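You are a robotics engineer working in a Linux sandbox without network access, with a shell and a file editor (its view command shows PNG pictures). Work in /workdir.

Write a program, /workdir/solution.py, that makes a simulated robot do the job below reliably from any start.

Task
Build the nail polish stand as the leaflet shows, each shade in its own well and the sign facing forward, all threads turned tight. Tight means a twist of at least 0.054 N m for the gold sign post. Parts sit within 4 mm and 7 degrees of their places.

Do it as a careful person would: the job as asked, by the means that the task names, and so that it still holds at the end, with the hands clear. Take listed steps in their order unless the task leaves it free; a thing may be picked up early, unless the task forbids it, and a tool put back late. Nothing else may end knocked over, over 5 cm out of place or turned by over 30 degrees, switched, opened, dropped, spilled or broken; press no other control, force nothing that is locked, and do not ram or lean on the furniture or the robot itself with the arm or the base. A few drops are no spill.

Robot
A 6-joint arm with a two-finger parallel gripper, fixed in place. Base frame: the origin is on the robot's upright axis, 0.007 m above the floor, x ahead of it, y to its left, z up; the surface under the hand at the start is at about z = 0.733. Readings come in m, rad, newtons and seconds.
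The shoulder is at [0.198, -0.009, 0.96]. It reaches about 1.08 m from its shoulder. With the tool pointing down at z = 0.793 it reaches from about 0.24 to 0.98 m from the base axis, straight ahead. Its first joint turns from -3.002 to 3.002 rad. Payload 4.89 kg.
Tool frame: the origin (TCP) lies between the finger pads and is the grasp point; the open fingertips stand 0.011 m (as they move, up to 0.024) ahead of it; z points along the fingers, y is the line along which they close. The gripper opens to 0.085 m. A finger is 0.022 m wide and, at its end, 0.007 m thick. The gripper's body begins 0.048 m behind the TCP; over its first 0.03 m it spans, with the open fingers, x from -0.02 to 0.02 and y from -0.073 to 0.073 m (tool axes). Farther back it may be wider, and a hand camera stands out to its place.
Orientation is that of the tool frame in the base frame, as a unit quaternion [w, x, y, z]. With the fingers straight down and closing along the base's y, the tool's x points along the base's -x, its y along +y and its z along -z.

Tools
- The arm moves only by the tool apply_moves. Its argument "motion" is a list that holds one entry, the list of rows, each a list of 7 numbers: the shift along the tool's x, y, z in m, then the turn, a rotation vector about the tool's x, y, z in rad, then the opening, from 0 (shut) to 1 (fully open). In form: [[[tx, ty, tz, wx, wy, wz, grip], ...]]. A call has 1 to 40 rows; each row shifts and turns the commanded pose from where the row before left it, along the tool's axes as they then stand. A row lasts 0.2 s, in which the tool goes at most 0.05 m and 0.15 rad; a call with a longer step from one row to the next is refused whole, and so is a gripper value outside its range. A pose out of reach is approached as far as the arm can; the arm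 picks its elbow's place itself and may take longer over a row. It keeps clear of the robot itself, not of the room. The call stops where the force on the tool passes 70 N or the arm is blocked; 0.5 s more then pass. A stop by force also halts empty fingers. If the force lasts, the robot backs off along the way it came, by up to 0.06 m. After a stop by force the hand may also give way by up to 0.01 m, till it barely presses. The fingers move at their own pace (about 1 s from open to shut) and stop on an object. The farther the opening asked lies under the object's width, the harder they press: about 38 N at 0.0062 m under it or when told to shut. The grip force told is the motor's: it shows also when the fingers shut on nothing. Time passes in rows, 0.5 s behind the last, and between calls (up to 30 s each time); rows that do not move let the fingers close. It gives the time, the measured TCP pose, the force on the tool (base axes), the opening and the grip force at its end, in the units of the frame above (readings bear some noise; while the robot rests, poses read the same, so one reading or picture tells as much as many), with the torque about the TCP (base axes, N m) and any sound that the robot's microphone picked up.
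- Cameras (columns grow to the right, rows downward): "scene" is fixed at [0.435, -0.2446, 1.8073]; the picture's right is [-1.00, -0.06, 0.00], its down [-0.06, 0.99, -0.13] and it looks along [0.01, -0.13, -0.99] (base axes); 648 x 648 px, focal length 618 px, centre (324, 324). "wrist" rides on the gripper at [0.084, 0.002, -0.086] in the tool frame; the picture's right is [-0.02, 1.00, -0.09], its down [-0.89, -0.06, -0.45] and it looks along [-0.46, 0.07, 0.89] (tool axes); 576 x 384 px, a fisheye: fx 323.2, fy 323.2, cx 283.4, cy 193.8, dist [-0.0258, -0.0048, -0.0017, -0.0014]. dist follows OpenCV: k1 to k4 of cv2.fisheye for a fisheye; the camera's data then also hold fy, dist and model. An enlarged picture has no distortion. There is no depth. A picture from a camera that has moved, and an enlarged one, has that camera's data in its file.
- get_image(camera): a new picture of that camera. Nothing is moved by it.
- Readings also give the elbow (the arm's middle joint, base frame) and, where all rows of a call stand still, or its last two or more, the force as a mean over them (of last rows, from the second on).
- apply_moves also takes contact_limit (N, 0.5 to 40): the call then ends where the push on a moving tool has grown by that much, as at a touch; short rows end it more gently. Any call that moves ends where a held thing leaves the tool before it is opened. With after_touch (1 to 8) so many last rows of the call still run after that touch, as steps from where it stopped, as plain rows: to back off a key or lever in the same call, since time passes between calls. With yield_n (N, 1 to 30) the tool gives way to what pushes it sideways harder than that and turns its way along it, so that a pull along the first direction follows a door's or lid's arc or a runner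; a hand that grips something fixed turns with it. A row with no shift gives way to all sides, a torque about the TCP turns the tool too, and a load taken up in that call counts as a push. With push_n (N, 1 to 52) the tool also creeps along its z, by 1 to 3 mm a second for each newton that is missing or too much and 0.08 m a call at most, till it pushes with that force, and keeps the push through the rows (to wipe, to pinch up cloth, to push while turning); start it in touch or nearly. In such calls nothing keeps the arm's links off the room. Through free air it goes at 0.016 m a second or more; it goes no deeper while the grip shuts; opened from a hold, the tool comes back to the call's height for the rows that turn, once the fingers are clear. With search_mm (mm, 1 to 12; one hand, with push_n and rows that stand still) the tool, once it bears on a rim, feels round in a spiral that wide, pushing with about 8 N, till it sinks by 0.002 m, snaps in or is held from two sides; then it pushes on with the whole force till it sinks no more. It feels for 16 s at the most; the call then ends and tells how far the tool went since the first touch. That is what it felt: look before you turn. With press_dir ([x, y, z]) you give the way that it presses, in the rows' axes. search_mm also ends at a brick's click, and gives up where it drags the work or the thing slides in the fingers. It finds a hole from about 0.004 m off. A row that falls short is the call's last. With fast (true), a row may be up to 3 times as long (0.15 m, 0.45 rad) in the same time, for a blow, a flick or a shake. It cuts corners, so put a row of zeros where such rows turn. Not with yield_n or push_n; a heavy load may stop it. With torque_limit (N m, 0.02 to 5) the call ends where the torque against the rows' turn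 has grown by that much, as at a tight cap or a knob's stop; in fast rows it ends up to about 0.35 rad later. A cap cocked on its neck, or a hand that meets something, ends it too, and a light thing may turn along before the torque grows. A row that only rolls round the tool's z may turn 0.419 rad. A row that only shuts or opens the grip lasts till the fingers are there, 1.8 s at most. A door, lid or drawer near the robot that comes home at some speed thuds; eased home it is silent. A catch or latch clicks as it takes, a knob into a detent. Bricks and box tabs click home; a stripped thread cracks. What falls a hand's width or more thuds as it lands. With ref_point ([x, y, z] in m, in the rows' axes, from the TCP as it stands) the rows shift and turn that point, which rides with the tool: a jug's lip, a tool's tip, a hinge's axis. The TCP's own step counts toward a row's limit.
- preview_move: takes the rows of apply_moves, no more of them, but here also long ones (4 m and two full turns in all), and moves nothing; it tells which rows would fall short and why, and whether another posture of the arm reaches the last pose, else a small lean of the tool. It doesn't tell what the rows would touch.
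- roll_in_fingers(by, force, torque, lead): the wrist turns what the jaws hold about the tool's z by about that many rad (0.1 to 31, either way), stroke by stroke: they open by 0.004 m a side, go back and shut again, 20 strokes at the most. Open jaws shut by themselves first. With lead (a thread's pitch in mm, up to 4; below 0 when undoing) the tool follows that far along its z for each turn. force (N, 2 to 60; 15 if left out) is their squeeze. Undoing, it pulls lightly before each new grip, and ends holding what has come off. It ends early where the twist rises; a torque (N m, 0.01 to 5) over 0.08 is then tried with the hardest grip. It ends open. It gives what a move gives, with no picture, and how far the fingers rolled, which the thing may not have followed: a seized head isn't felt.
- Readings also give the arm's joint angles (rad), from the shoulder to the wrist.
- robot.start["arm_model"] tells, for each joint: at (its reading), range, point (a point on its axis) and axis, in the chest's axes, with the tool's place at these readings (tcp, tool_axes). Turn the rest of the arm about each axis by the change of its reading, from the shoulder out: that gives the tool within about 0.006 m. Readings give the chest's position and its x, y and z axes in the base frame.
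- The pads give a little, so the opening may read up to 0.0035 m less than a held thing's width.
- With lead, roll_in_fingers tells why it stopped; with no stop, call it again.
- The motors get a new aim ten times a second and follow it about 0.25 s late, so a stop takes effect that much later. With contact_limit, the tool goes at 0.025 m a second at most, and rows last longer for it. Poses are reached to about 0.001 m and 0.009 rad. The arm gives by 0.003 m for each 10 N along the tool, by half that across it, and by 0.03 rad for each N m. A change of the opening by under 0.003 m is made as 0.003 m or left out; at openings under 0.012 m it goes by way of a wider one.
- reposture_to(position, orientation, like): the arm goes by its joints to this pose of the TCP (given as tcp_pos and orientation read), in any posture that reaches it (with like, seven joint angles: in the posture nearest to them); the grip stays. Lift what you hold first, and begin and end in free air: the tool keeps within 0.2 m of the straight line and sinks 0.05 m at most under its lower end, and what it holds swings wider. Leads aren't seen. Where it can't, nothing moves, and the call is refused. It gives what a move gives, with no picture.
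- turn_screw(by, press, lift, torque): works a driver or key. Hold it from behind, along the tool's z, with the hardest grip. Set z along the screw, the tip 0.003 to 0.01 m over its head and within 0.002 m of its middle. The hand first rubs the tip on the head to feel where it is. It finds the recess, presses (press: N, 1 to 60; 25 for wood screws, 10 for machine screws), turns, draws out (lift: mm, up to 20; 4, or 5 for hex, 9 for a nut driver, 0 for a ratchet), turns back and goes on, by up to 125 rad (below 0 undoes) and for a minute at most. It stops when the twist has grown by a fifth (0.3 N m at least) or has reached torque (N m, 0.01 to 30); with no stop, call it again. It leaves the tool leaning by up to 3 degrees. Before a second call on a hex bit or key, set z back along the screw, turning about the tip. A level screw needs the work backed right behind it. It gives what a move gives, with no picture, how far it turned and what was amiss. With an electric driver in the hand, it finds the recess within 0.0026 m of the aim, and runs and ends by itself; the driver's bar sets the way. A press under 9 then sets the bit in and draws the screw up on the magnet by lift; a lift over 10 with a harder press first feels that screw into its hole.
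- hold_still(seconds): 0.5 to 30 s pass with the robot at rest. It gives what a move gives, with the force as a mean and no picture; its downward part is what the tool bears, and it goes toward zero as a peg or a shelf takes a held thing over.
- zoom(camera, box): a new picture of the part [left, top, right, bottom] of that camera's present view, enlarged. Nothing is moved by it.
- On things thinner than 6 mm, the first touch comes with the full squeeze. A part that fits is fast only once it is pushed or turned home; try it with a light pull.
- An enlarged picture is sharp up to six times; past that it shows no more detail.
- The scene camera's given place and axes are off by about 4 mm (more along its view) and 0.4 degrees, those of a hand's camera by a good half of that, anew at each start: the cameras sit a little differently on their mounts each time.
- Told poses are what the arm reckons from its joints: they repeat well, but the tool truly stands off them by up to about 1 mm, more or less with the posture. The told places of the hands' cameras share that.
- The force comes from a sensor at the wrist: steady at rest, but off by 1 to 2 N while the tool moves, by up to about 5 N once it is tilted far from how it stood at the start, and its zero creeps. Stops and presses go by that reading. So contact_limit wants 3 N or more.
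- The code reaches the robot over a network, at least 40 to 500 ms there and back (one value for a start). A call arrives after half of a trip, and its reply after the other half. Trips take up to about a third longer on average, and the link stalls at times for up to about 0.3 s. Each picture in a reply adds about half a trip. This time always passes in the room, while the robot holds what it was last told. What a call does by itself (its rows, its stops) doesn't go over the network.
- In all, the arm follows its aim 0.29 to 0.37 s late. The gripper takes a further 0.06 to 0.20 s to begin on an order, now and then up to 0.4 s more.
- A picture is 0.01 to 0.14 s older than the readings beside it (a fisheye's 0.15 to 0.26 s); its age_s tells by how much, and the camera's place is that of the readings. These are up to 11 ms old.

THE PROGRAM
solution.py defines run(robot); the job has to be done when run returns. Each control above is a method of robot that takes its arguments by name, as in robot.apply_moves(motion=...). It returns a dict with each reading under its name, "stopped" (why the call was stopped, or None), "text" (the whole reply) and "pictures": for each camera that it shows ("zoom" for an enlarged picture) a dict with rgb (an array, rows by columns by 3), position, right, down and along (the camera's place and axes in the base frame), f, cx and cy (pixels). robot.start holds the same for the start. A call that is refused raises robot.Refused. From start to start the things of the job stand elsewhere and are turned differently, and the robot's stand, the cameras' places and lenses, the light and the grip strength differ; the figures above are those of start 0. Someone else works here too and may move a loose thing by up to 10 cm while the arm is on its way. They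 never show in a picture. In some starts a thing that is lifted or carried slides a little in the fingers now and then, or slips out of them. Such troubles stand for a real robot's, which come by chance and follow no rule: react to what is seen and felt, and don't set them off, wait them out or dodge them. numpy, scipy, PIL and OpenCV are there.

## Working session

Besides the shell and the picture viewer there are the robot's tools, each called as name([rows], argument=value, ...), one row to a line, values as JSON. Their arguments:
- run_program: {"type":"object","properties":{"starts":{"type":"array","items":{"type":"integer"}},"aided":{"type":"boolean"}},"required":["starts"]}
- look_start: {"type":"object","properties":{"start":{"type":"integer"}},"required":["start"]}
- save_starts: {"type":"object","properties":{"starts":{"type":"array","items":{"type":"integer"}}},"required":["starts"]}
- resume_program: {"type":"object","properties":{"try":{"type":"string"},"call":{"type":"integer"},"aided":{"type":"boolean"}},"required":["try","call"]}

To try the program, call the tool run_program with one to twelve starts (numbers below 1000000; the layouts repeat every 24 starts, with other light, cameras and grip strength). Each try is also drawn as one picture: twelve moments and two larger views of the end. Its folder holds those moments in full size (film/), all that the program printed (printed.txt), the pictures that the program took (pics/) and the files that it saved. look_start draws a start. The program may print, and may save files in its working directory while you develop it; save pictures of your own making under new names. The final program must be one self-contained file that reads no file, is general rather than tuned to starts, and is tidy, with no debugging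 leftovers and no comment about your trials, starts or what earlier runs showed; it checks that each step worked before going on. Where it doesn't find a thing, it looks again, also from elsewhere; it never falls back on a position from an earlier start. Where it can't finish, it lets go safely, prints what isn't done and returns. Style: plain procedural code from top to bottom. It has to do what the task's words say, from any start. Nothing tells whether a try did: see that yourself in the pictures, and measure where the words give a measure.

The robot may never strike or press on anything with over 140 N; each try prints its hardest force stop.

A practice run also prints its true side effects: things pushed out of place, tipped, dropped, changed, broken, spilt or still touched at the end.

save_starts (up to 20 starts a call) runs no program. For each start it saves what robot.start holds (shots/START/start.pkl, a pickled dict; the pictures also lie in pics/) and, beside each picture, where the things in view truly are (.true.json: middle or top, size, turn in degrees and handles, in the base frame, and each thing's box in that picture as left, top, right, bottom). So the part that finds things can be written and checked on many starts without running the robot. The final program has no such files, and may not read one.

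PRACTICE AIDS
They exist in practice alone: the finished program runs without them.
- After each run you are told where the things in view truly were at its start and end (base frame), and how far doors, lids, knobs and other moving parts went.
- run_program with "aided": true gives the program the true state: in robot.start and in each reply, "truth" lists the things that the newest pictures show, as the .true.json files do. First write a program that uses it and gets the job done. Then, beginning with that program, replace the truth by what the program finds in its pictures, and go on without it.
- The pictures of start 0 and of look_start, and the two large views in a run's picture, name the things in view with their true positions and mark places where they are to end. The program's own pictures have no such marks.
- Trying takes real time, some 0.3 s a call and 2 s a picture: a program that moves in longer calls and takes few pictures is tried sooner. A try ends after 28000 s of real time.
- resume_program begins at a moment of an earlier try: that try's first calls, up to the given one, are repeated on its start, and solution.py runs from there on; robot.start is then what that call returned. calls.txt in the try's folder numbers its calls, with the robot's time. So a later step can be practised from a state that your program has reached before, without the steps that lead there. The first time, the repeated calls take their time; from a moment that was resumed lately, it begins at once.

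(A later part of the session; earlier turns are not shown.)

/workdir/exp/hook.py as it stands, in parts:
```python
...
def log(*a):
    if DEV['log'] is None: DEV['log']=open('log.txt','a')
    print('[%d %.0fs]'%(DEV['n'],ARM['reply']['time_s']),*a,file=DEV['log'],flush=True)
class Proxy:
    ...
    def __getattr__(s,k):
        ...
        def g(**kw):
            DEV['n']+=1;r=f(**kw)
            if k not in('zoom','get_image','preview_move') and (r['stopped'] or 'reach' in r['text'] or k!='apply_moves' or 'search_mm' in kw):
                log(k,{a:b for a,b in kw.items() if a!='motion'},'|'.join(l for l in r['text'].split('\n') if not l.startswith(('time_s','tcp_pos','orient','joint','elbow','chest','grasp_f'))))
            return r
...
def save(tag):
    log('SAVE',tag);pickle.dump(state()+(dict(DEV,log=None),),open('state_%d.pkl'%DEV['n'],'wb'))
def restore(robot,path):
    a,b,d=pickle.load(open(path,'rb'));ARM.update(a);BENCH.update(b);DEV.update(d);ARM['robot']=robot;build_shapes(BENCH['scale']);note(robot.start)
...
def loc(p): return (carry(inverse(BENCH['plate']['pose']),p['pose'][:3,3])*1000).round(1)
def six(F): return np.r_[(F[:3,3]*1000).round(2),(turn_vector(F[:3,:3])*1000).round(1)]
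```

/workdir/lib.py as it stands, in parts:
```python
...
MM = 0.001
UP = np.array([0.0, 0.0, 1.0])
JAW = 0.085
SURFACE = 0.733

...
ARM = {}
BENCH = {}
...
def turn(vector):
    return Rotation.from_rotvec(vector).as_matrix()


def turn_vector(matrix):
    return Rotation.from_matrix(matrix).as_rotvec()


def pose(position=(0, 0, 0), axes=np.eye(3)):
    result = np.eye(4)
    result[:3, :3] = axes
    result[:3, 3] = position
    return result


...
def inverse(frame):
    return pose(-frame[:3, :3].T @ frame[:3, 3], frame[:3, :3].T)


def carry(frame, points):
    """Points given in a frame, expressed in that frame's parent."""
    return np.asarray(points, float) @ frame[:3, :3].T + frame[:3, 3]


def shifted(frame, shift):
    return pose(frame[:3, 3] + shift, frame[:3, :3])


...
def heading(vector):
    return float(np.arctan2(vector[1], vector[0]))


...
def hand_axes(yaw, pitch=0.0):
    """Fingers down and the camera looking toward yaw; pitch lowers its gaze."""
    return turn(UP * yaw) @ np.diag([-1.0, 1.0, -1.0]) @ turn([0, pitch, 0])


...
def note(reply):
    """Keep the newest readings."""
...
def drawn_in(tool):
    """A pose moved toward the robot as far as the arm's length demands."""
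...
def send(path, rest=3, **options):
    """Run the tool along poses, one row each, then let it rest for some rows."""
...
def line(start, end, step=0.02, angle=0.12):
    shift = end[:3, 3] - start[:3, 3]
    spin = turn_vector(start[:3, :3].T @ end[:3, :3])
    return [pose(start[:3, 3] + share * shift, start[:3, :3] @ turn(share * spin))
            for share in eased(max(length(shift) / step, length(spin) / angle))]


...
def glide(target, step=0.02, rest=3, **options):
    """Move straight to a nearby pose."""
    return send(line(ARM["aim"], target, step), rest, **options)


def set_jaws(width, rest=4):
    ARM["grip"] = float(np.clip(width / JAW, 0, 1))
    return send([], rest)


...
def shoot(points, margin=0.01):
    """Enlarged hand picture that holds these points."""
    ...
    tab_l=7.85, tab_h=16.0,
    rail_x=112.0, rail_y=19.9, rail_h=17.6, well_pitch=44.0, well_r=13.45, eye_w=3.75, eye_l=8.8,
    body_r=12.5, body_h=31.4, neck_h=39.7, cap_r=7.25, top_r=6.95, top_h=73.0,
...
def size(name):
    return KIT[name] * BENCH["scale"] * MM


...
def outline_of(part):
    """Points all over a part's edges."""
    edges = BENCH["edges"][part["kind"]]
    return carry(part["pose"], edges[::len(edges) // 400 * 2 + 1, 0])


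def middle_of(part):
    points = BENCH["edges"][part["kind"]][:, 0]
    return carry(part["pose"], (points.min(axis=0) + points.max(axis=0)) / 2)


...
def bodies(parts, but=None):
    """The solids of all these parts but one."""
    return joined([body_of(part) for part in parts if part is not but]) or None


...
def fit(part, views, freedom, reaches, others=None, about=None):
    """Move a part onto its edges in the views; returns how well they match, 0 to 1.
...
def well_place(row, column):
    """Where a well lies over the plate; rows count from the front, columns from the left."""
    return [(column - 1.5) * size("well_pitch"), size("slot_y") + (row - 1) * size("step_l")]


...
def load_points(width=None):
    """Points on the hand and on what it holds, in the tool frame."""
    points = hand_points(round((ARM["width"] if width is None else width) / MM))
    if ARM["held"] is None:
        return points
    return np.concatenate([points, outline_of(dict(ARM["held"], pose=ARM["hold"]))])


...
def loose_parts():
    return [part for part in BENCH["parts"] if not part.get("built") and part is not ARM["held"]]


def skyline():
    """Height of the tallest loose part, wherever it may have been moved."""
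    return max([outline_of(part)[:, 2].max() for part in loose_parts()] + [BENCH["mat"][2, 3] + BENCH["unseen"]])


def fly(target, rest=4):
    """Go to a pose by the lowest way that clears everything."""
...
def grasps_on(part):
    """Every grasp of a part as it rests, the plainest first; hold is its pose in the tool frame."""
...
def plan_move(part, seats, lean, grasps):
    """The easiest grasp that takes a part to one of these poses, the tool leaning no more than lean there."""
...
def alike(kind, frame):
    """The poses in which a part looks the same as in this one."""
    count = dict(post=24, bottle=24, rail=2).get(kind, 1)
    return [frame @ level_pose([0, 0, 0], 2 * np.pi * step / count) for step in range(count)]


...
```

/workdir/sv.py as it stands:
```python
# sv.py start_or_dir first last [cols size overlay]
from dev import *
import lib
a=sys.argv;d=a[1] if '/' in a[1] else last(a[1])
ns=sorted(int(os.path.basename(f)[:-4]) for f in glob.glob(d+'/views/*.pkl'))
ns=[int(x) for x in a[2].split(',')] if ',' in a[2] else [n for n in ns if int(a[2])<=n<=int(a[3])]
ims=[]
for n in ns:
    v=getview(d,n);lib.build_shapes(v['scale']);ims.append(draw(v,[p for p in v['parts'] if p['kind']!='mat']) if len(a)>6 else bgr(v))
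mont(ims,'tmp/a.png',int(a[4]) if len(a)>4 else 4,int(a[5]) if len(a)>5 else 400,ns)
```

```bash
cd /workdir && ./lg 0 | cut -c1-230; python3 sv.py 0 104 140 6 300
```

```text
[103 345s] start z 0.9114 F [0.2, -0.1, -0.2] T [0.02, 0.02, -0.02] w 0.0211 0.1 j6 1.126
[104 347s] shut z 0.9114 F [0.2, 0.0, -0.4] T [0.0, 0.04, -0.01] w 0.0136 37.0 j6 1.126
[105 347s] apply_moves {'torque_limit': 0.06} wrist_force: [0.1, -0.1, -0.8]|ft_torque: [0.03, 0.03, -0.04]|grip_width: 0.0136|stopped in row 13: the torque grew by the amount asked; the commanded pose is now the measured one
[105 353s] turn 0.06 z 0.9114 F [0.1, -0.1, -0.8] T [0.03, 0.03, -0.04] w 0.0136 37.8 j6 1.302
[106 353s] plate 0.8761050264369067 [ 0.41  0.01 -0.    0.    0.    3.  ]
[109 357s] shut z 0.9114 F [0.0, -0.1, -0.6] T [0.01, 0.01, -0.01] w 0.0136 38.3 j6 1.302
[110 357s] apply_moves {'torque_limit': 0.08} wrist_force: [0.4, 0.5, -0.3]|ft_torque: [-0.04, 0.06, -0.05]|grip_width: 0.0136|stopped in row 12: the torque grew by the amount asked; the commanded pose is now the measured one
[110 361s] turn 0.08 z 0.9114 F [0.4, 0.5, -0.3] T [-0.04, 0.06, -0.05] w 0.0136 37.8 j6 1.452
[111 361s] plate 0.860840685739489 [ 0.4  -0.12 -0.    0.    0.    3.  ]
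[114 365s] shut z 0.9115 F [0.4, 0.2, -0.2] T [-0.03, 0.09, -0.01] w 0.0136 37.8 j6 1.447
[115 365s] apply_moves {'torque_limit': 0.1} wrist_force: [0.7, -0.1, -0.9]|ft_torque: [0.04, 0.11, -0.07]|grip_width: 0.0136|stopped in row 3: the torque grew by the amount asked; the commanded pose is now the measured one
[115 366s] turn 0.10 z 0.9115 F [0.7, -0.1, -0.9] T [0.04, 0.11, -0.07] w 0.0136 37.9 j6 1.461
[116 366s] plate 0.8569277343173843 [ 0.27  0.14 -0.    0.    0.    5.3 ]
[119 370s] shut z 0.9115 F [0.6, -0.1, -0.4] T [-0.01, 0.08, -0.01] w 0.0136 37.3 j6 1.456
[120 370s] apply_moves {'torque_limit': 0.12} wrist_force: [0.5, -0.3, 0.2]|ft_torque: [0.06, 0.08, -0.07]|grip_width: 0.0136|stopped in row 4: the torque grew by the amount asked; the commanded pose is now the measured one
[120 371s] turn 0.12 z 0.9115 F [0.5, -0.3, 0.2] T [0.06, 0.08, -0.07] w 0.0136 37.8 j6 1.477
[121 371s] plate 0.8830186159246676 [ 0.7   0.02 -0.    0.   -0.    5.7 ]
[124 375s] shut z 0.9115 F [0.4, -0.2, 0.1] T [0.04, 0.07, 0.03] w 0.0136 37.6 j6 1.473
[125 375s] apply_moves {'torque_limit': 0.15} wrist_force: [0.3, 0.0, -0.3]|ft_torque: [-0.02, 0.07, -0.02]|grip_width: 0.0136|stopped in row 9: the torque grew by the amount asked; the commanded pose is now the measured one
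[125 379s] turn 0.15 z 0.9115 F [0.3, 0.0, -0.3] T [-0.02, 0.07, -0.02] w 0.0136 37.8 j6 1.583
[126 379s] plate 0.8453926089840481 [-0.1  -0.59 -0.    0.    0.   -8.1 ]
[129 383s] shut z 0.9115 F [0.7, 0.2, -0.1] T [-0.03, 0.11, -0.04] w 0.0136 37.3 j6 1.583
[130 383s] apply_moves {'torque_limit': 0.2} wrist_force: [-0.1, -0.1, -0.2]|ft_torque: [0.02, 0.05, -0.07]|grip_width: 0.0136|stopped in row 4: the torque grew by the amount asked; the commanded pose is now the measured one
[130 385s] turn 0.20 z 0.9115 F [-0.1, -0.1, -0.2] T [0.02, 0.05, -0.07] w 0.0136 37.6 j6 1.599
[131 385s] plate 0.8361430630864921 [ -0.91  -1.27  -0.     0.     0.   -17.9 ]
```

View /workdir/tmp/a.png

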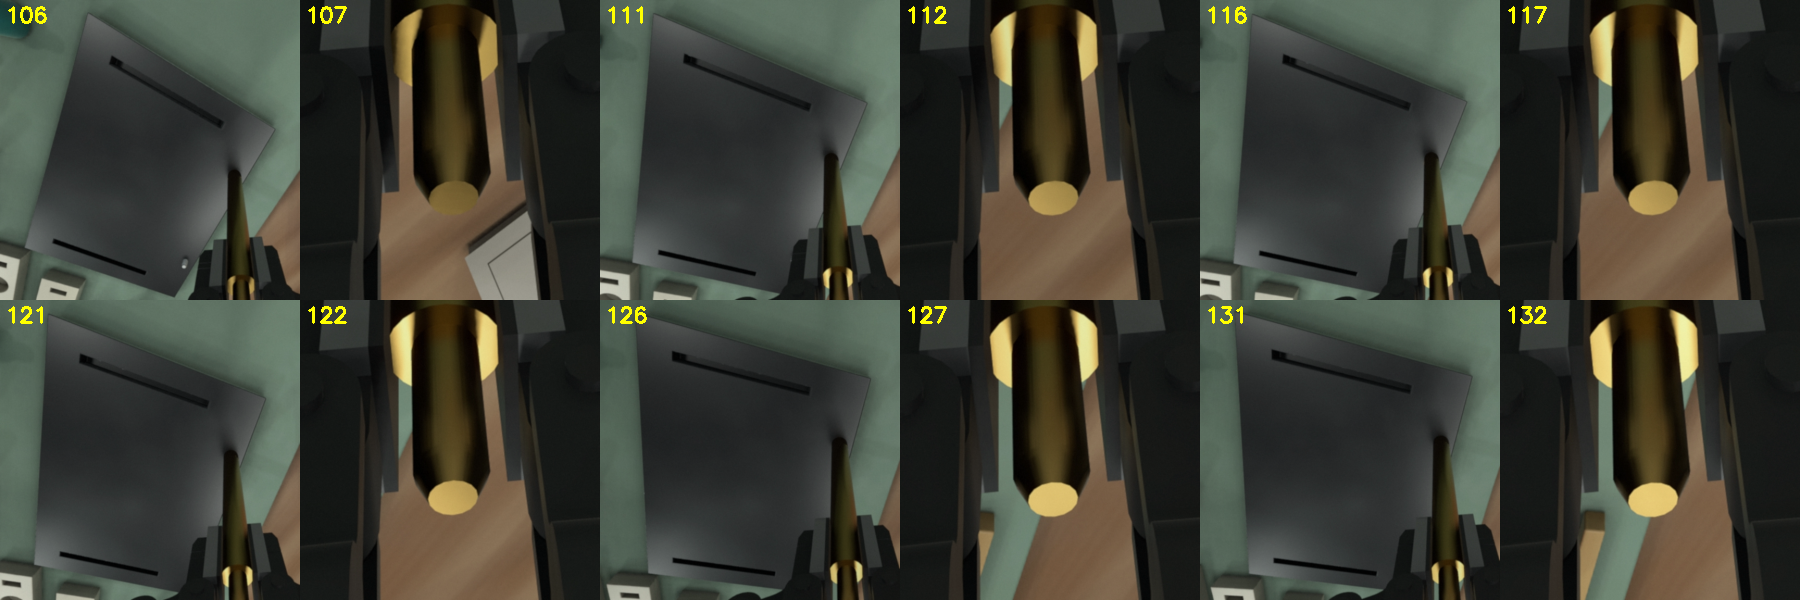

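```bash
cd /workdir
cat > build.sh <<'E'
#!/bin/bash
# build.sh [extra files]: lib.py = src without dev lines; solution.py = src + extras; no extras = final
cd /workdir; cat src/*.py | grep -v '# dev$' > lib.py
if [ $# = 0 ]; then cp lib.py solution.py; else cat src/*.py "$@" > solution.py; fi; python3 -m py_compile solution.py lib.py
E
cat > src/80_handle.py <<'E'


# --------------------------------------------------------------- handling parts

def above(tool, width=None):
    """A pose raised until the hand and its load are over every loose part."""
    return drawn_in(shifted(tool, UP * max(0.03, skyline() + 0.02 - carry(tool, load_points(width))[:, 2].min())))


def glance(part, view, freedom, reaches=(0.006, 0.003, 0.002)):
    """A copy of a part, refitted in one picture."""
    seen = dict(part)
    seen["match"] = fit(seen, [view], freedom, reaches, bodies(BENCH["parts"], part), pose(middle_of(part)))
    log("  glance", part["name"], view["n"], round(seen["match"], 2), six(inverse(part["pose"]) @ seen["pose"]))  # dev
    return seen


def strayed(part, seen):
    """The farthest that any point of a part lies from where it was thought to be."""
    return np.linalg.norm(outline_of(seen) - outline_of(part), axis=1).max()


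def holding():
    """Whether the jaws still stand at the width of what they took."""
    return ARM["held"] is not None and -3.5 * MM < ARM["width"] - ARM["span"] < 2.5 * MM


def measure_hold():
    """Fit the held part's pose in the fingers; returns whether it is there."""
    if not holding():
        return False
    part = ARM["held"]
    view = shoot(outline_of(dict(part, pose=ARM["tool"] @ ARM["hold"])), 0.012)
    part["match"] = 0.0
    for slide, tip in [(0, 0)] + [(slide, tip) for slide in (0, 0.006, 0.012) for tip in (0, -0.15, 0.15)]:
        seen = dict(part, pose=view["tool"] @ pose([0, 0, slide], turn([0, tip, 0])) @ ARM["hold"])
        seen["match"] = fit(seen, [view], [0.002, 0.001, 0.003, 0.01, 0.05, 0.01], (0.006, 0.003, 0.0015),
                            None, view["tool"])
        part.update(max(part, seen, key=lambda each: each["match"]))
        if part["match"] > 0.75:
            break
    log("  hold", view["n"], round(part["match"], 2), six(inverse(view["tool"]) @ part["pose"] @ inverse(ARM["hold"])), ARM["width"])  # dev
    ARM["hold"] = inverse(view["tool"]) @ part["pose"]
    return True


def pick(part, plan):
    """Take a part by the planned grasp, after a last look; returns whether it is in the hand."""
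    ARM["grip"] = plan["open"] / JAW
    fly(above(part["pose"] @ inverse(plan["hold"]), plan["open"]))
    seen = glance(part, shoot(outline_of(part), 0.012), [0.01, 0.01, 0, 0, 0, 0.05])
    if seen["match"] < 0.5 or strayed(part, seen) > 0.004:
        return False
    part.update(seen)
    tool = part["pose"] @ inverse(plan["hold"])
    reply = send(line(ARM["aim"], above(tool)) + line(above(tool), tool), contact_limit=5)
    if reply["stopped"] and ARM["tool"][2, 3] > tool[2, 3] + 2 * MM:
        glide(above(tool))
        return False
    ARM.update(held=part, hold=inverse(ARM["tool"]) @ part["pose"], span=plan["width"])
    set_jaws(0)
    log("  shut", ARM["width"], plan["width"], ARM["reply"]["wrist_force"])  # dev
    if holding():
        lifted = shifted(ARM["aim"], UP * 0.015)
        send(line(ARM["aim"], lifted, 0.005) + line(lifted, shifted(lifted, UP * 0.015), 0.01))
    if measure_hold():
        return True
    let_go(plan["open"])
    return False


def let_go(width):
    """Open the jaws and rise clear."""
    set_jaws(max(width, ARM["width"] + 0.005))
    ARM["held"] = None
    lifted = shifted(ARM["aim"], UP * 0.03)
    send(line(ARM["aim"], lifted, 0.008) + line(lifted, above(lifted)))


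def move_stand(frame):
    """Carry the base plate and all that is built on it to a new pose."""
    change = frame @ inverse(BENCH["plate"]["pose"])
    for part in stand_parts():
        part["pose"] = change @ part["pose"]


def stand_parts():
    return [part for part in BENCH["parts"] if part.get("built") and part["kind"] != "mat"]


def fit_stand(views, reaches):
    """Refit all that is built so far as one shape; returns whether it was found."""
    edges, solids = [], []
    for part in stand_parts():
        local = inverse(BENCH["plate"]["pose"]) @ part["pose"]
        edges.append(BENCH["edges"][part["kind"]] @ local[:3, :3].T)
        edges[-1][:, 0] += local[:3, 3]
        solids.append(BENCH["solids"][part["kind"]].copy())
        solids[-1][:, :3] = carry(local, solids[-1][:, :3])
    BENCH["edges"]["stand"], BENCH["solids"]["stand"] = np.concatenate(edges), np.concatenate(solids)
    stand = dict(kind="stand", pose=BENCH["plate"]["pose"])
    others = bodies([part for part in BENCH["parts"] if not part.get("built")])
    score = fit(stand, views, [0.02, 0.02, 0.0003, 0, 0, 0.1], reaches, others)
    log("  stand", views[0]["n"], round(score, 2), six(inverse(BENCH["plate"]["pose"]) @ stand["pose"]))  # dev
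    if score > 0.55:
        move_stand(stand["pose"])
    return score > 0.55


def held_pose():
    return ARM["tool"] @ ARM["hold"]


def line_up(frame, feet):
    """Bring the held part to a pose, correcting until its feet (points of it) stand true."""
    glide(frame @ inverse(ARM["hold"]), 0.008, rest=3)
    for attempt in range(5):
        misses = (carry(frame, feet) - carry(held_pose(), feet)) * [1, 1, 0]
        log("    miss", (misses[:, :2] @ frame[:2, :2] / MM).round(2).ravel())  # dev
        if np.linalg.norm(misses, axis=1).max() < (0.35 + 0.08 * attempt) * MM:
            break
        spin = turn_vector(frame[:3, :3] @ held_pose()[:3, :3].T) * UP * (len(feet) > 1)
        send([pose(ARM["aim"][:3, 3] + 0.7 * misses.mean(axis=0), turn(0.7 * spin) @ ARM["aim"][:3, :3])])


def press_down(seat, force=5):
    """Lower the held part straight down until it bears; returns how far it stays above its seat."""
    drop = held_pose()[2, 3] - seat[2, 3] + 2.5 * MM
    glide(shifted(ARM["aim"], -UP * drop), 0.002, rest=2, contact_limit=force)
    log("    pressed", six(inverse(seat) @ held_pose()), ARM["reply"]["wrist_force"], bool(ARM["reply"]["stopped"]))  # dev
    return held_pose()[2, 3] - seat[2, 3]


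def screw_tight():
    """Run the held post down its stud, then twist it home; returns whether it is tight."""
    for _ in range(4):
        reply = note(ARM["robot"].roll_in_fingers(by=25, force=4, torque=0.025, lead=0.8))
        ARM.update(aim=ARM["tool"], trust=1, grip=ARM["width"] / JAW)
        if reply["stopped"]:
            break
    for _ in range(8):
        set_jaws(ARM["span"] + 0.008)
        if ARM["reply"]["joint angles"][-1] > 2.2:
            glide(ARM["aim"] @ pose(axes=turn([0, 0, -1.5])))
        set_jaws(0)
        if not holding():
            return False
        before = ARM["tool"]
        reply = send([ARM["aim"] @ pose(axes=turn([0, 0, 0.015 * row])) for row in range(1, 41)], 0,
                     torque_limit=TWIST)
        log("    twist", turn_vector(before[:3, :3].T @ ARM["tool"][:3, :3])[2], reply["stopped"])  # dev
        if "torque" in (reply["stopped"] or "") and turn_vector(before[:3, :3].T @ ARM["tool"][:3, :3])[2] < 0.1:
            return True
    return False
E
sed -i 's/^SURFACE = 0.733/SURFACE = 0.733\nTWIST = 0.1/' src/10_basics.py
cat > src/90_build.py <<'E'


# ------------------------------------------------------------------- building

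def list_steps(order):
    """The leaflet's steps: which part goes where on the plate, its feet, and how deep they go in."""
    steps = []

    def add(name, place, feet, depth):
        steps.append(dict(name=name, place=pose(place), feet=np.array(feet, float), depth=depth))

    for end in (-1, 1):
        add("post", [end * size("stud_x"), size("stud_y"), 0], [[0, 0, 0]], size("stud_h"))
    for end in (-1, 1):
        add("side", [end * size("slot_x"), size("slot_y"), -size("tongue_h")],
            [[0, -size("tongue_l"), 0], [0, size("tongue_l"), 0]], size("tongue_h"))
    treads = size("first_h") - size("tongue_h") + size("step_h") * np.arange(3)
    for row in range(3):
        add("rail", [0, well_place(row, 0)[1], treads[row]],
            [[-size("slot_x"), 0, 0], [size("slot_x"), 0, 0]], size("tab_h"))
    for row in (2, 1, 0):
        for column in range(4):
            add(order[4 * row + column] + " bottle",
                [*well_place(row, column), treads[row] + size("rail_h") - size("well_h")], [[0, 0, 0]], size("well_h"))
    add("sign", [0, size("stud_y"), size("post_h")], [[-size("stud_x"), 0, 0], [size("stud_x"), 0, 0]],
        size("pin_h") - size("post_h"))
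    return steps


def insert(step, local):
    """Carry the held part to its place on the stand and seat it; returns whether it went in."""
    def seat(rise=0.0):
        return shifted(BENCH["plate"]["pose"] @ local, UP * rise)

    fly(seat(step["depth"] + 0.012) @ inverse(ARM["hold"]))
    for attempt in range(10):
        if not measure_hold():
            return False
        if not fit_stand([shoot(carry(seat(step["depth"]), step["feet"]), 0.06)], (0.012, 0.006, 0.003, 0.002)):
            return False
        aside = 0.7 * MM * np.sqrt(max(0, attempt - 1)) * np.array([np.cos(2.4 * attempt), np.sin(2.4 * attempt), 0])
        line_up(shifted(seat(step["depth"] + 2.5 * MM), aside), step["feet"])
        gap = press_down(seat())
        if gap < (0.6 * step["depth"] if step["name"] == "post" else 4 * MM):
            return holding()
        glide(shifted(ARM["aim"], UP * (step["depth"] + 3 * MM - gap)), 0.004)
    return False


def build_in(step):
    """Do one step of the leaflet."""
    plans = []
    for part in loose_parts():
        if part["name"] == step["name"]:
            plan = plan_move(part, alike(part["kind"], BENCH["plate"]["pose"] @ step["place"]),
                             0.05 if part["kind"] == "post" else 0.5, grasps_on(part))
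            plans += [(part, plan)] if plan else []
    part, plan = min(plans, key=lambda each: each[1]["total"])
    log("STEP", step["name"], loc(part), "cost %.2f total %.2f spare %.3f" % (plan["cost"], plan["total"], plan["open"] - plan["width"]))  # dev
    local = inverse(BENCH["plate"]["pose"]) @ plan["seat"]
    if not (pick(part, plan) and insert(step, local) and (part["kind"] != "post" or screw_tight())):
        raise RuntimeError("failed " + step["name"])
    let_go(plan["width"] + 0.007)
    part.update(pose=BENCH["plate"]["pose"] @ local, built=True)
    view = shoot(outline_of(part), 0.04)
    fit_stand([view], (0.012, 0.006, 0.003, 0.002))
    glance(part, view, [0.003] * 3 + [0.03] * 3)
E
sed -i 's/well_r=13.45,/well_r=13.45, well_h=12.0,/' src/40_shapes.py
python3 - <<'E'
s=open('/workdir/exp/hook.py').read()
s=s.replace("(r['stopped'] or 'reach'","((r['stopped'] and not ('contact_limit' in kw or 'torque_limit' in kw)) or 'sound' in r['text'] or 'hear' in r['text'] or 'reach'")
open('/workdir/exp/hook.py','w').write(s)
E
cat > exp/e2.py <<'E'
def run(robot):
    robot=Proxy(robot);restore(robot,'/workdir/runs/012_start0/state_82.pkl')
    try:
        for k,step in enumerate(list_steps(BENCH['order'])):
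            build_in(step);save('after %d'%k)
    except Exception: log(traceback.format_exc())
E
./build.sh exp/hook.py exp/e2.py
```

```text
(no output)
```

resume_program(try="012_start0", call=82)

```text
start 0: the program ran to its end; ended at 733 s after 137 calls; force stops 0; side effects: none; picture: runs/016_start0/film.png
truly, at the start (base frame, m): pink stepped side middle [0.247, -0.529, 0.796], turned -75.0 degrees; pink stepped side middle [0.273, -0.571, 0.796], turned -70.0 degrees; cream bottle rail middle [0.199, -0.35, 0.754], turned 19.0 degrees; cream bottle rail middle [0.207, -0.41, 0.754], turned 20.0 degrees; cream bottle rail middle [0.211, -0.472, 0.754], turned -161.0 degrees; red nail polish middle [0.396, -0.285, 0.781], turned -175.0 degrees; orange nail polish middle [0.844, -0.289, 0.769], turned 8.0 degrees; yellow nail polish middle [0.467, -0.251, 0.781], turned 84.0 degrees; pink nail polish middle [0.693, -0.288, 0.781], turned -172.0 degrees; green nail polish middle [0.847, -0.378, 0.781], turned -120.0 degrees; teal nail polish middle [0.508, -0.277, 0.781], turned 3.0 degrees; blue nail polish middle [0.814, -0.394, 0.781], turned 96.0 degrees; purple nail polish middle [0.338, -0.302, 0.781], turned -162.0 degrees; white nail polish middle [0.755, -0.383, 0.781], turned 161.0 degrees; grey nail polish middle [0.626, -0.214, 0.781], turned 138.0 degrees; brown nail polish middle [0.749, -0.187, 0.781], turned -100.0 degrees
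truly, at the end (base frame, m): pink stepped side middle [0.559, -0.392, 0.8], turned -163.0 degrees; pink stepped side middle [0.375, -0.447, 0.8], turned -163.0 degrees; cream bottle rail middle [0.199, -0.351, 0.754], turned 19.0 degrees; cream bottle rail middle [0.467, -0.42, 0.813], turned -163.0 degrees; cream bottle rail middle [0.454, -0.377, 0.782], turned 17.0 degrees; red nail polish middle [0.396, -0.285, 0.781], turned -175.0 degrees; orange nail polish middle [0.844, -0.289, 0.769], turned 8.0 degrees; yellow nail polish middle [0.467, -0.251, 0.781], turned 84.0 degrees; pink nail polish middle [0.693, -0.288, 0.781], turned -172.0 degrees; green nail polish middle [0.847, -0.378, 0.781], turned -120.0 degrees; teal nail polish middle [0.508, -0.277, 0.781], turned 3.0 degrees; blue nail polish middle [0.814, -0.394, 0.781], turned 96.0 degrees; purple nail polish middle [0.338, -0.302, 0.781], turned -162.0 degrees; white nail polish middle [0.756, -0.383, 0.781], turned 161.0 degrees; grey nail polish middle [0.626, -0.214, 0.781], turned 138.0 degrees; brown nail polish middle [0.749, -0.187, 0.781], turned -100.0 degrees
```

```bash
cd /workdir && ./lg 0 | cut -c1-170 | sed 's/  */ /g' | head -150
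```

```text
[82 207s] STEP post [321.4 117. -15.6] cost 0.00 total 0.00 spare 0.016
[84 214s] glance post 84 0.9 [ 0.08 0.15 0. -0. 0. -0.3 ]
[86 221s] shut 0.0136 0.013593830039000334 [0.7, 0.4, 0.0]
[88 224s] hold 88 0.92 [-0.04 -0.26 -0.19 -0.6 -0.2 -0. ] 0.0136
[90 233s] hold 90 0.91 [-0.16 -0.03 0.13 -1. -0.2 -0. ] 0.0136
[91 233s] stand 91 0.87 [ 0.05 -0.36 0. 0. 0. 1.5 ]
[92 235s] miss [0.33 1.05]
[93 237s] miss [0.85 0.14]
[94 238s] miss [-0.61 -0.19]
[95 240s] miss [-0.61 -0.19]
[96 242s] miss [0.66 0.1 ]
[97 243s] pressed [-0.66 -0.1 10.93 -3.7 -0.9 -2.5 ] [0.3, 0.0, 0.6] True
[99 245s] hold 99 0.91 [-0.12 0.01 0.13 -0.1 1.9 -0. ] 0.0136
[100 245s] stand 100 0.87 [-0.08 -0.06 0.01 0. 0. 0.2 ]
[101 247s] miss [0.5 0.28]
[102 248s] miss [-0.48 0.06]
[103 250s] miss [-0.48 0.06]
[104 252s] pressed [ 0.1 -0.58 3.79 -2.4 1.9 3.5 ] [0.2, 0.2, 1.0] True
[105 252s] roll_in_fingers {'by': 25, 'force': 4, 'torque': 0.025, 'lead': 0.8} wrist_force: [0.9, -0.5, 0.1]|mean force: [0.96, -0.38, 0.16]|ft_torque: [0.06, 0.14, 0.0]
[106 318s] roll_in_fingers {'by': 25, 'force': 4, 'torque': 0.025, 'lead': 0.8} wrist_force: [0.2, 0.1, -0.5]|mean force: [0.39, 0.24, -0.45]|ft_torque: [-0.03, 0.02, -0.
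[109 368s] twist 0.387899949916526 stopped in row 29: the torque grew by the amount asked; the commanded pose is now the measured one
[112 373s] twist 0.02273724583906436 stopped in row 3: the torque grew by the amount asked; the commanded pose is now the measured one
[115 378s] stand 115 0.91 [-0.85 -0.78 -0.01 0. 0. -4.8 ]
[115 378s] glance post 115 0.91 [-0.05 0.01 -0.27 0.2 0.1 -0.1 ]
[115 378s] SAVE after 0
[115 378s] STEP post [336.1 61. -15.6] cost 0.00 total 0.00 spare 0.016
[117 384s] glance post 117 0.88 [-0. 0.08 0. -0. 0. 0.3 ]
[119 390s] shut 0.0136 0.013593830039000334 [0.1, -0.3, 0.6]
[121 394s] hold 121 0.92 [-0.27 0.72 -0.3 0.9 -1.2 0.2 ] 0.0136
[123 401s] hold 123 0.91 [-0.27 -0. 0.24 -1.3 -0.3 0.1 ] 0.0136
[124 401s] stand 124 0.8 [ 0.28 0.18 -0. 0. -0. 6.7 ]
[125 403s] miss [-0.09 0.87]
[126 405s] miss [-0.78 -0.62]
[127 407s] miss [ 0.25 -0.18]
[128 409s] pressed [-0.08 -0.44 4.12 -3.2 -1.6 1.6 ] [0.6, -0.1, 0.4] True
[129 409s] roll_in_fingers {'by': 25, 'force': 4, 'torque': 0.025, 'lead': 0.8} wrist_force: [0.5, -0.3, -0.5]|mean force: [0.65, -0.16, -0.67]|ft_torque: [0.04, 0.07, -0
[130 478s] roll_in_fingers {'by': 25, 'force': 4, 'torque': 0.025, 'lead': 0.8} wrist_force: [0.0, 0.5, -0.5]|mean force: [0.04, 0.58, -0.62]|ft_torque: [-0.08, 0.0, -0.0
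[133 524s] twist 0.28169926192657896 stopped in row 21: the torque grew by the amount asked; the commanded pose is now the measured one
[136 529s] twist 0.012165470472599206 stopped in row 3: the torque grew by the amount asked; the commanded pose is now the measured one
[139 534s] stand 139 0.89 [-1.1 -0.66 -0.02 -0. 0. -9.4 ]
[139 534s] glance post 139 0.86 [ 0.1 -0.03 -0.01 0.7 0.3 -0.2 ]
[139 534s] SAVE after 1
[139 534s] STEP side [242.5 31.1 -15.5] cost 0.00 total 0.08 spare 0.016
[141 541s] glance side 141 0.85 [ 0.12 -0.02 0. 0. 0. -0.9 ]
[143 549s] shut 0.0061 0.005574448289374238 [-0.2, -0.2, -1.0]
[145 552s] hold 145 0.86 [ 0.35 -0.84 -0.32 0.4 -19.4 -0.4 ] 0.0061
[148 562s] hold 148 0.86 [ 0.19 0.01 -0.09 -1.1 17.1 0.8 ] 0.0061
[149 562s] stand 149 0.89 [ 0.02 -0.07 0.02 -0. -0. -0.5 ]
[150 565s] miss [0.23 1.22 0.03 1.23]
[151 566s] miss [-0.14 0.11 0.09 0.11]
[152 569s] pressed [-0.07 -0.01 0.77 4.9 -1.7 2.4 ] [-0.5, -0.4, -0.7] True
[155 575s] stand 155 0.92 [-0.05 0.08 0.04 -0. -0. 1.4 ]
[155 575s] glance side 155 0.87 [-0.01 -0.13 0.5 0.2 0.6 2.8 ]
[155 575s] SAVE after 2
[155 575s] STEP side [229.6 78.6 -15.6] cost 0.00 total 0.03 spare 0.016
[157 582s] glance side 157 0.85 [0.06 0.14 0. 0. 0. 0.4 ]
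[159 589s] shut 0.0061 0.005574448289374238 [-0.3, 0.4, -0.7]
[161 592s] hold 161 0.86 [ 0.47 -0.26 -0.38 -1.5 -20.6 1.4 ] 0.0061
[163 599s] hold 163 0.86 [ 0.4 -0.08 -0.18 0.4 15.3 0.1 ] 0.0061
[164 599s] stand 164 0.89 [ 0.22 0.38 0.01 -0. 0. -2.3 ]
[165 602s] miss [-0.08 -0.65 0.01 -0.65]
[166 603s] miss [0.1 0.65 0.19 0.65]
[167 605s] miss [-0.24 -0.5 -0.15 -0.5 ]
[168 606s] miss [-0.24 -0.5 -0.15 -0.5 ]
[169 610s] pressed [ 0.07 0.26 0.8 3.4 -3.4 0.9 ] [0.0, -0.1, -0.1] True
[172 615s] stand 172 0.91 [-0.1 0.05 0.07 0. -0. 2.6 ]
[172 615s] glance side 172 0.83 [-0. -0.11 0.72 3.4 -0.7 -3.1 ]
[172 615s] SAVE after 3
[172 615s] STEP rail [261.1 -33.9 -15.4] cost 0.00 total 0.53 spare 0.009
[174 621s] glance rail 174 0.96 [0.12 0.19 0. 0. 0. 0.7 ]
[176 628s] shut 0.0392 0.03892334068720959 [0.2, 0.1, -0.6]
[178 631s] hold 178 0.96 [-0.05 0.28 -0.21 -0.8 -1.9 0.6 ] 0.0392
[181 643s] hold 181 0.95 [ 0.06 -0.05 0.02 0.4 0. 0.3 ] 0.0392
[182 643s] stand 182 0.86 [ 0.35 0.01 0.13 0. -0. 3.4 ]
[183 646s] miss [-0.38 -0.16 -0.37 0.94]
[184 647s] miss [ 0.55 0.42 0.55 -0.43]
[185 649s] miss [-0.6 -0.27 -0.6 -1.13]
[186 650s] miss [ 0.67 -0.53 0.67 0.57]
[187 652s] miss [-0.41 0.66 -0.41 -0.19]
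[189 657s] pressed [-0.48 0.07 0.57 0.6 0.1 -5.7 ] [0.1, -0.7, -0.8] True
[192 662s] stand 192 0.87 [-0.14 -0.27 0.34 0. 0. -2.6 ]
[192 662s] glance rail 192 0.95 [-0.52 0.07 0.77 -1.3 2.3 -2.9 ]
[192 662s] SAVE after 4
[192 662s] STEP rail [245.9 -94.6 -15.8] cost 0.00 total 0.69 spare 0.005
[194 669s] glance rail 194 0.97 [-0.17 -0.01 -0. -0. -0. 0. ]
[196 676s] shut 0.0392 0.03892334068720959 [0.6, 0.0, -1.4]
[198 680s] hold 198 0.95 [ 0.05 -0.11 0.06 -0.4 -0.4 -0.9 ] 0.0392
[201 691s] hold 201 0.94 [ 0.07 -0.13 0.1 0.5 -1.7 -0.1 ] 0.0392
[202 691s] stand 202 0.86 [-0.05 0.02 0.31 0. -0. 2.1 ]
[203 694s] miss [-0.57 -0.28 -0.56 0.44]
[204 695s] miss [-0.48 0.4 -0.48 -0.4 ]
[205 697s] miss [-0.48 0.4 -0.48 -0.4 ]
[206 699s] miss [ 0.67 -0.71 0.67 0.01]
[207 700s] miss [ 0.77 -0.74 0.77 -0.02]
[209 705s] pressed [ 0.17 -0.18 0.04 -1.8 2.3 4.2 ] [-0.2, -0.6, -1.1] True
[212 710s] stand 212 0.86 [ 0.4 0.06 0.15 0. -0. 2.1 ]
[212 710s] glance rail 212 0.96 [-0.16 -0.01 -0.03 1.3 -1.9 2.1 ]
[212 710s] SAVE after 5
[212 710s] STEP rail [ 235.7 -154.9 -16.2] cost 0.00 total 0.04 spare 0.016
[214 718s] glance rail 214 0.96 [-0.02 0.04 -0. -0. -0. 0.1 ]
[216 725s] shut 0.0392 0.03892334068720959 [-0.1, 0.3, -1.4]
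[217 725s] apply_moves {} wrist_force: [-0.1, 0.4, -1.4]|ft_torque: [-0.05, -0.01, -0.03]|grip_width: 0.0008|stopped in row 9: the held thing left the tool; the commanded
[219 733s] Traceback (most recent call last):
 File "solution.py", line 1475, in run
 build_in(step);save('after %d'%k)
 ~~~~~~~~^^^^^^
 File "solution.py", line 1433, in build_in
 raise RuntimeError("failed " + step["name"])
RuntimeError: failed rail
```

```bash
cd /workdir && cat > exp/e3.py <<'E'
def run(robot):
    robot=Proxy(robot);restore(robot,'/workdir/runs/012_start0/state_82.pkl')
    plate=BENCH['plate'];P=plate['pose']
    T=pose(carry(P,[0,.03,.07]),hand_axes(heading(P[:3,1]),0));fly(T,6)
    cmd=np.eye(4);T0=None;out=[]
    moves=[(5,0)]+[(5,.003)]*3+[(5,-.003)]*4+[(5,.003)]*2+[(1,.0005)]*4+[(1,-.0005)]*5+[(1,.0005)]*2+[(0,.0005)]*4+[(0,-.0005)]*5+[(0,.0005)]*2+[(2,.003)]*3+[(2,-.003)]*3
    for ax,d in moves:
        row=[0.]*6+[1.];row[ax]=d;note(robot.apply_moves(motion=[[row]+[[0]*6+[1]]*4]));cmd=cmd@pose(row[:3],turn(row[3:6]))
        v=shoot(outline_of(plate));p=dict(plate);q=fit(p,[v],[.01]*3+[.05]*3,[.004,.002,.001])
        true=P@inverse(p['pose'])@v['tool']
        if T0 is None: T0=v['tool'];true0=true
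        log('cmd',six(cmd)[[0,1,2,5]],'told',six(inverse(T0)@v['tool']),'true',six(inverse(true0)@true),np.round(np.array(ARM['reply']['joint angles'])[[0,1,3,4,5,6]]*1000).astype(int))
E
./build.sh exp/hook.py exp/e3.py
```

```text
(no output)
```

resume_program(try="012_start0", call=82)

```text
start 0: the program ran to its end; ended at 285 s after 77 calls; force stops 0; side effects: none; picture: runs/017_start0/film.png
truly, at the start (base frame, m): pink stepped side middle [0.247, -0.529, 0.796], turned -75.0 degrees; pink stepped side middle [0.273, -0.571, 0.796], turned -70.0 degrees; cream bottle rail middle [0.199, -0.35, 0.754], turned 19.0 degrees; cream bottle rail middle [0.207, -0.41, 0.754], turned 20.0 degrees; cream bottle rail middle [0.211, -0.472, 0.754], turned -161.0 degrees; red nail polish middle [0.396, -0.285, 0.781], turned -175.0 degrees; orange nail polish middle [0.844, -0.289, 0.769], turned 8.0 degrees; yellow nail polish middle [0.467, -0.251, 0.781], turned 84.0 degrees; pink nail polish middle [0.693, -0.288, 0.781], turned -172.0 degrees; green nail polish middle [0.847, -0.378, 0.781], turned -120.0 degrees; teal nail polish middle [0.508, -0.277, 0.781], turned 3.0 degrees; blue nail polish middle [0.814, -0.394, 0.781], turned 96.0 degrees; purple nail polish middle [0.338, -0.302, 0.781], turned -162.0 degrees; white nail polish middle [0.755, -0.383, 0.781], turned 161.0 degrees; grey nail polish middle [0.626, -0.214, 0.781], turned 138.0 degrees; brown nail polish middle [0.749, -0.187, 0.781], turned -100.0 degrees
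truly, at the end (base frame, m): pink stepped side middle [0.247, -0.529, 0.796], turned -75.0 degrees; pink stepped side middle [0.273, -0.571, 0.796], turned -70.0 degrees; cream bottle rail middle [0.199, -0.35, 0.754], turned 19.0 degrees; cream bottle rail middle [0.207, -0.41, 0.754], turned 20.0 degrees; cream bottle rail middle [0.211, -0.472, 0.754], turned -161.0 degrees; red nail polish middle [0.396, -0.285, 0.781], turned -175.0 degrees; orange nail polish middle [0.844, -0.289, 0.769], turned 8.0 degrees; yellow nail polish middle [0.467, -0.251, 0.781], turned 84.0 degrees; pink nail polish middle [0.693, -0.288, 0.781], turned -172.0 degrees; green nail polish middle [0.847, -0.378, 0.781], turned -120.0 degrees; teal nail polish middle [0.508, -0.277, 0.781], turned 3.0 degrees; blue nail polish middle [0.814, -0.394, 0.781], turned 96.0 degrees; purple nail polish middle [0.338, -0.302, 0.781], turned -162.0 degrees; white nail polish middle [0.755, -0.383, 0.781], turned 161.0 degrees; grey nail polish middle [0.626, -0.214, 0.781], turned 138.0 degrees; brown nail polish middle [0.749, -0.187, 0.781], turned -100.0 degrees
```

```bash
cd /workdir && ./lg 0 | cut -d']' -f2- | sed 's/  */ /g'
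```

```text
 cmd [0. 0. 0. 0.] told [0. 0. 0. 0. 0. 0.] true [0. 0. 0. 0. 0. 0.] [-1051 517 1765 2283 1571 225]
 cmd [0. 0. 0. 3.] told [ 0. 0.01 0.1 -0.1 0. 0. ] true [ 0.01 0.05 -0. 0.2 0.2 0.2 ] [-1051 517 1765 2283 1571 225]
 cmd [0. 0. 0. 6.] told [ 0.09 0.06 0.59 -0.3 -0.1 8.7 ] true [-0.06 0.03 0.48 0.1 0. 8.6 ] [-1051 518 1766 2285 1571 234]
 cmd [0. 0. 0. 9.] told [ 0.19 0.1 0.69 -0.4 -0.1 8.7 ] true [-0.03 0.02 0.53 0.2 0.3 8.7 ] [-1051 518 1766 2285 1571 234]
 cmd [0. 0. 0. 6.] told [ 0.09 0.07 0.69 -0.4 -0.1 8.7 ] true [-0.03 0.02 0.51 0. 0.2 8.8 ] [-1051 518 1766 2285 1571 234]
 cmd [0. 0. 0. 3.] told [ 0.19 0.33 0.46 -0.3 -0.5 -0.3 ] true [-0.07 0.05 0.5 0.1 0.2 -0.1 ] [-1051 518 1766 2285 1571 225]
 cmd [0. 0. 0. 0.] told [ 0.18 0.34 0.56 -0.4 -0.5 -0.3 ] true [-0.07 0.1 0.51 0.1 0.2 0. ] [-1051 518 1766 2285 1571 225]
 cmd [ 0. 0. 0. -3.] told [ 0.18 0.35 0.46 -0.4 -0.5 -0.4 ] true [-0.1 0.07 0.51 0. 0.2 -0.1 ] [-1051 518 1766 2285 1571 225]
 cmd [0. 0. 0. 0.] told [ 0.17 0.35 0.56 -0.5 -0.5 -0.4 ] true [-0.09 0.08 0.52 -0.1 0.2 -0.1 ] [-1051 518 1766 2285 1571 225]
 cmd [0. 0. 0. 3.] told [ 0.17 0.36 0.46 -0.5 -0.6 -0.4 ] true [-0.11 0.09 0.51 0. 0.2 -0.1 ] [-1051 518 1766 2285 1571 225]
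 cmd [-0. 0.5 0. 3. ] told [ 0.17 0.36 0.57 -0.5 -0.6 -0.4 ] true [-0.08 0.1 0.51 -0. -0. -0.1 ] [-1051 518 1766 2285 1571 225]
 cmd [-0. 1. 0. 3.] told [-0.05 1.19 0.61 -0.5 -0.1 -0.1 ] true [-0.33 0.99 0.48 -0.2 0.1 -0.1 ] [-1049 518 1763 2283 1571 227]
 cmd [-0. 1.5 0. 3. ] told [-0.05 1.19 0.61 -0.5 -0.1 -0. ] true [-0.35 1. 0.47 -0.1 0.2 0.1 ] [-1049 518 1763 2283 1571 227]
 cmd [-0.01 2. 0. 3. ] told [ 0.52 2.32 0.68 -0.6 -0.4 -0. ] true [ 0.41 2.2 0.39 -0.5 -0.1 0.2 ] [-1047 518 1765 2283 1571 229]
 cmd [-0. 1.5 0. 3. ] told [ 0.53 2.31 0.68 -0.6 -0.3 0. ] true [ 0.44 2.22 0.41 -0.3 -0.2 0.3 ] [-1047 518 1765 2283 1571 229]
 cmd [-0. 1. 0. 3.] told [ 1.03 1.73 0.6 -0.7 -0.2 0.1 ] true [ 0.61 1.16 0.41 -0.8 0. 0.1 ] [-1049 518 1766 2285 1571 229]
 cmd [-0. 0.5 0. 3. ] told [ 0.32 0.8 0.46 -0.5 -0.7 -0.1 ] true [0.11 0.61 0.32 0.1 0.1 0.2 ] [-1051 518 1765 2285 1571 227]
 cmd [-0. 0. 0. 3.] told [ 0.32 0.8 0.45 -0.5 -0.7 -0.1 ] true [ 0.09 0.53 0.31 -0.5 -0.1 0. ] [-1051 518 1765 2285 1571 227]
 cmd [ 0. -0.5 0. 3. ] told [ 0.47 -0.25 0.4 -0.4 -0.2 0.3 ] true [ 0.31 -0.43 0.25 -0.4 -0.1 0.2 ] [-1051 517 1768 2285 1571 225]
 cmd [-0. 0. 0. 3.] told [ 0.47 -0.25 0.4 -0.4 -0.2 0.2 ] true [ 0.31 -0.43 0.26 -0.4 -0.1 0.2 ] [-1051 517 1768 2285 1571 225]
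 cmd [-0. 0.5 0. 3. ] told [ 0.34 0.81 0.27 -0.6 -0.5 -0. ] true [ 0.06 0.54 0.26 -0.5 -0. -0. ] [-1051 518 1765 2283 1571 227]
 cmd [0.5 0.5 0. 3. ] told [ 0.33 0.81 0.28 -0.6 -0.5 -0. ] true [ 0.03 0.55 0.26 -0.5 -0. 0. ] [-1051 518 1765 2283 1571 227]
 cmd [1. 0.5 0. 3. ] told [ 1.31 1.1 0.29 -0.8 -0.4 0.1 ] true [ 1. 0.74 0.24 -0.7 0.2 0.1 ] [-1049 517 1768 2285 1571 227]
 cmd [1.5 0.5 0. 3. ] told [ 1.4 1.13 0.29 -0.9 -0.4 0.1 ] true [ 1.04 0.73 0.23 -0.8 -0. 0.1 ] [-1049 517 1768 2285 1571 227]
 cmd [2. 0.51 0. 3. ] told [ 2.12 1.22 0.3 -0.6 -0.3 -0.1 ] true [ 2. 0.91 0.21 -1. -0.2 -0.1 ] [-1049 515 1770 2286 1571 229]
 cmd [1.5 0.5 0. 3. ] told [ 2.12 1.22 0.31 -0.7 -0.3 -0.1 ] true [ 2. 0.94 0.21 -0.8 -0.2 0.1 ] [-1049 515 1770 2286 1571 229]
 cmd [1. 0.5 0. 3. ] told [ 1.35 0.99 0.31 -0.9 -0.3 0.1 ] true [ 1.01 0.75 0.24 -0.8 0.1 0.1 ] [-1049 517 1768 2285 1571 227]
 cmd [0.5 0.5 0. 3. ] told [ 1.35 0.99 0.31 -0.9 -0.3 0. ] true [ 1. 0.71 0.24 -1. 0.1 -0. ] [-1049 517 1768 2285 1571 227]
 cmd [-0. 0.5 0. 3. ] told [ 0.26 0.75 0.3 -0.9 -0.4 0.2 ] true [ 0.04 0.56 0.22 -0.4 -0.3 0.1 ] [-1051 518 1765 2283 1571 227]
 cmd [-0.5 0.5 0. 3. ] told [ 0.26 0.75 0.3 -0.9 -0.4 0.2 ] true [ 0.03 0.58 0.22 -0.4 -0. 0.1 ] [-1051 518 1765 2283 1571 227]
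 cmd [-0. 0.5 0. 3. ] told [ 0.26 0.76 0.3 -0.9 -0.4 0.1 ] true [ 0.03 0.58 0.21 -0.4 -0.1 0.1 ] [-1051 518 1765 2283 1571 227]
 cmd [0.5 0.5 0. 3. ] told [ 0.26 0.74 0.3 -0.9 -0.4 0.2 ] true [ 0.02 0.57 0.2 -0.3 -0.1 0.1 ] [-1051 518 1765 2283 1571 227]
 cmd [0.5 0.5 3. 3. ] told [ 0.91 0.71 3.51 -0.8 -0.3 0.1 ] true [ 0.69 0.6 3.47 -0.5 -0.3 0.1 ] [-1049 522 1770 2292 1571 227]
 cmd [0.5 0.5 6. 3. ] told [ 1.14 1.01 6.52 -0.9 -0.2 0. ] true [ 0.8 0.63 6.41 -0.4 -0.6 0.2 ] [-1049 527 1772 2299 1571 227]
 cmd [0.5 0.5 9. 3. ] told [ 0.87 0.79 9.4 -0.8 -0.4 0.3 ] true [ 0.77 0.64 9.4 -0.2 -0.6 0.1 ] [-1049 531 1773 2306 1571 227]
 cmd [0.5 0.5 6. 3. ] told [ 1.15 0.93 6.5 -1. -0.4 -0.1 ] true [ 0.75 0.63 6.39 -0.4 -0.4 0.2 ] [-1049 527 1772 2299 1571 227]
 cmd [0.5 0.5 3. 3. ] told [ 0.8 0.98 3.59 -0.7 -0.5 0.3 ] true [ 0.7 0.55 3.38 -0.8 -0.3 0. ] [-1049 522 1770 2292 1571 227]
 cmd [0.5 0.5 0. 3. ] told [ 1.07 0.86 0.52 -0.5 -0.2 -0.1 ] true [ 0.68 0.54 0.4 -0.7 0. 0.1 ] [-1049 517 1766 2285 1571 227]
```

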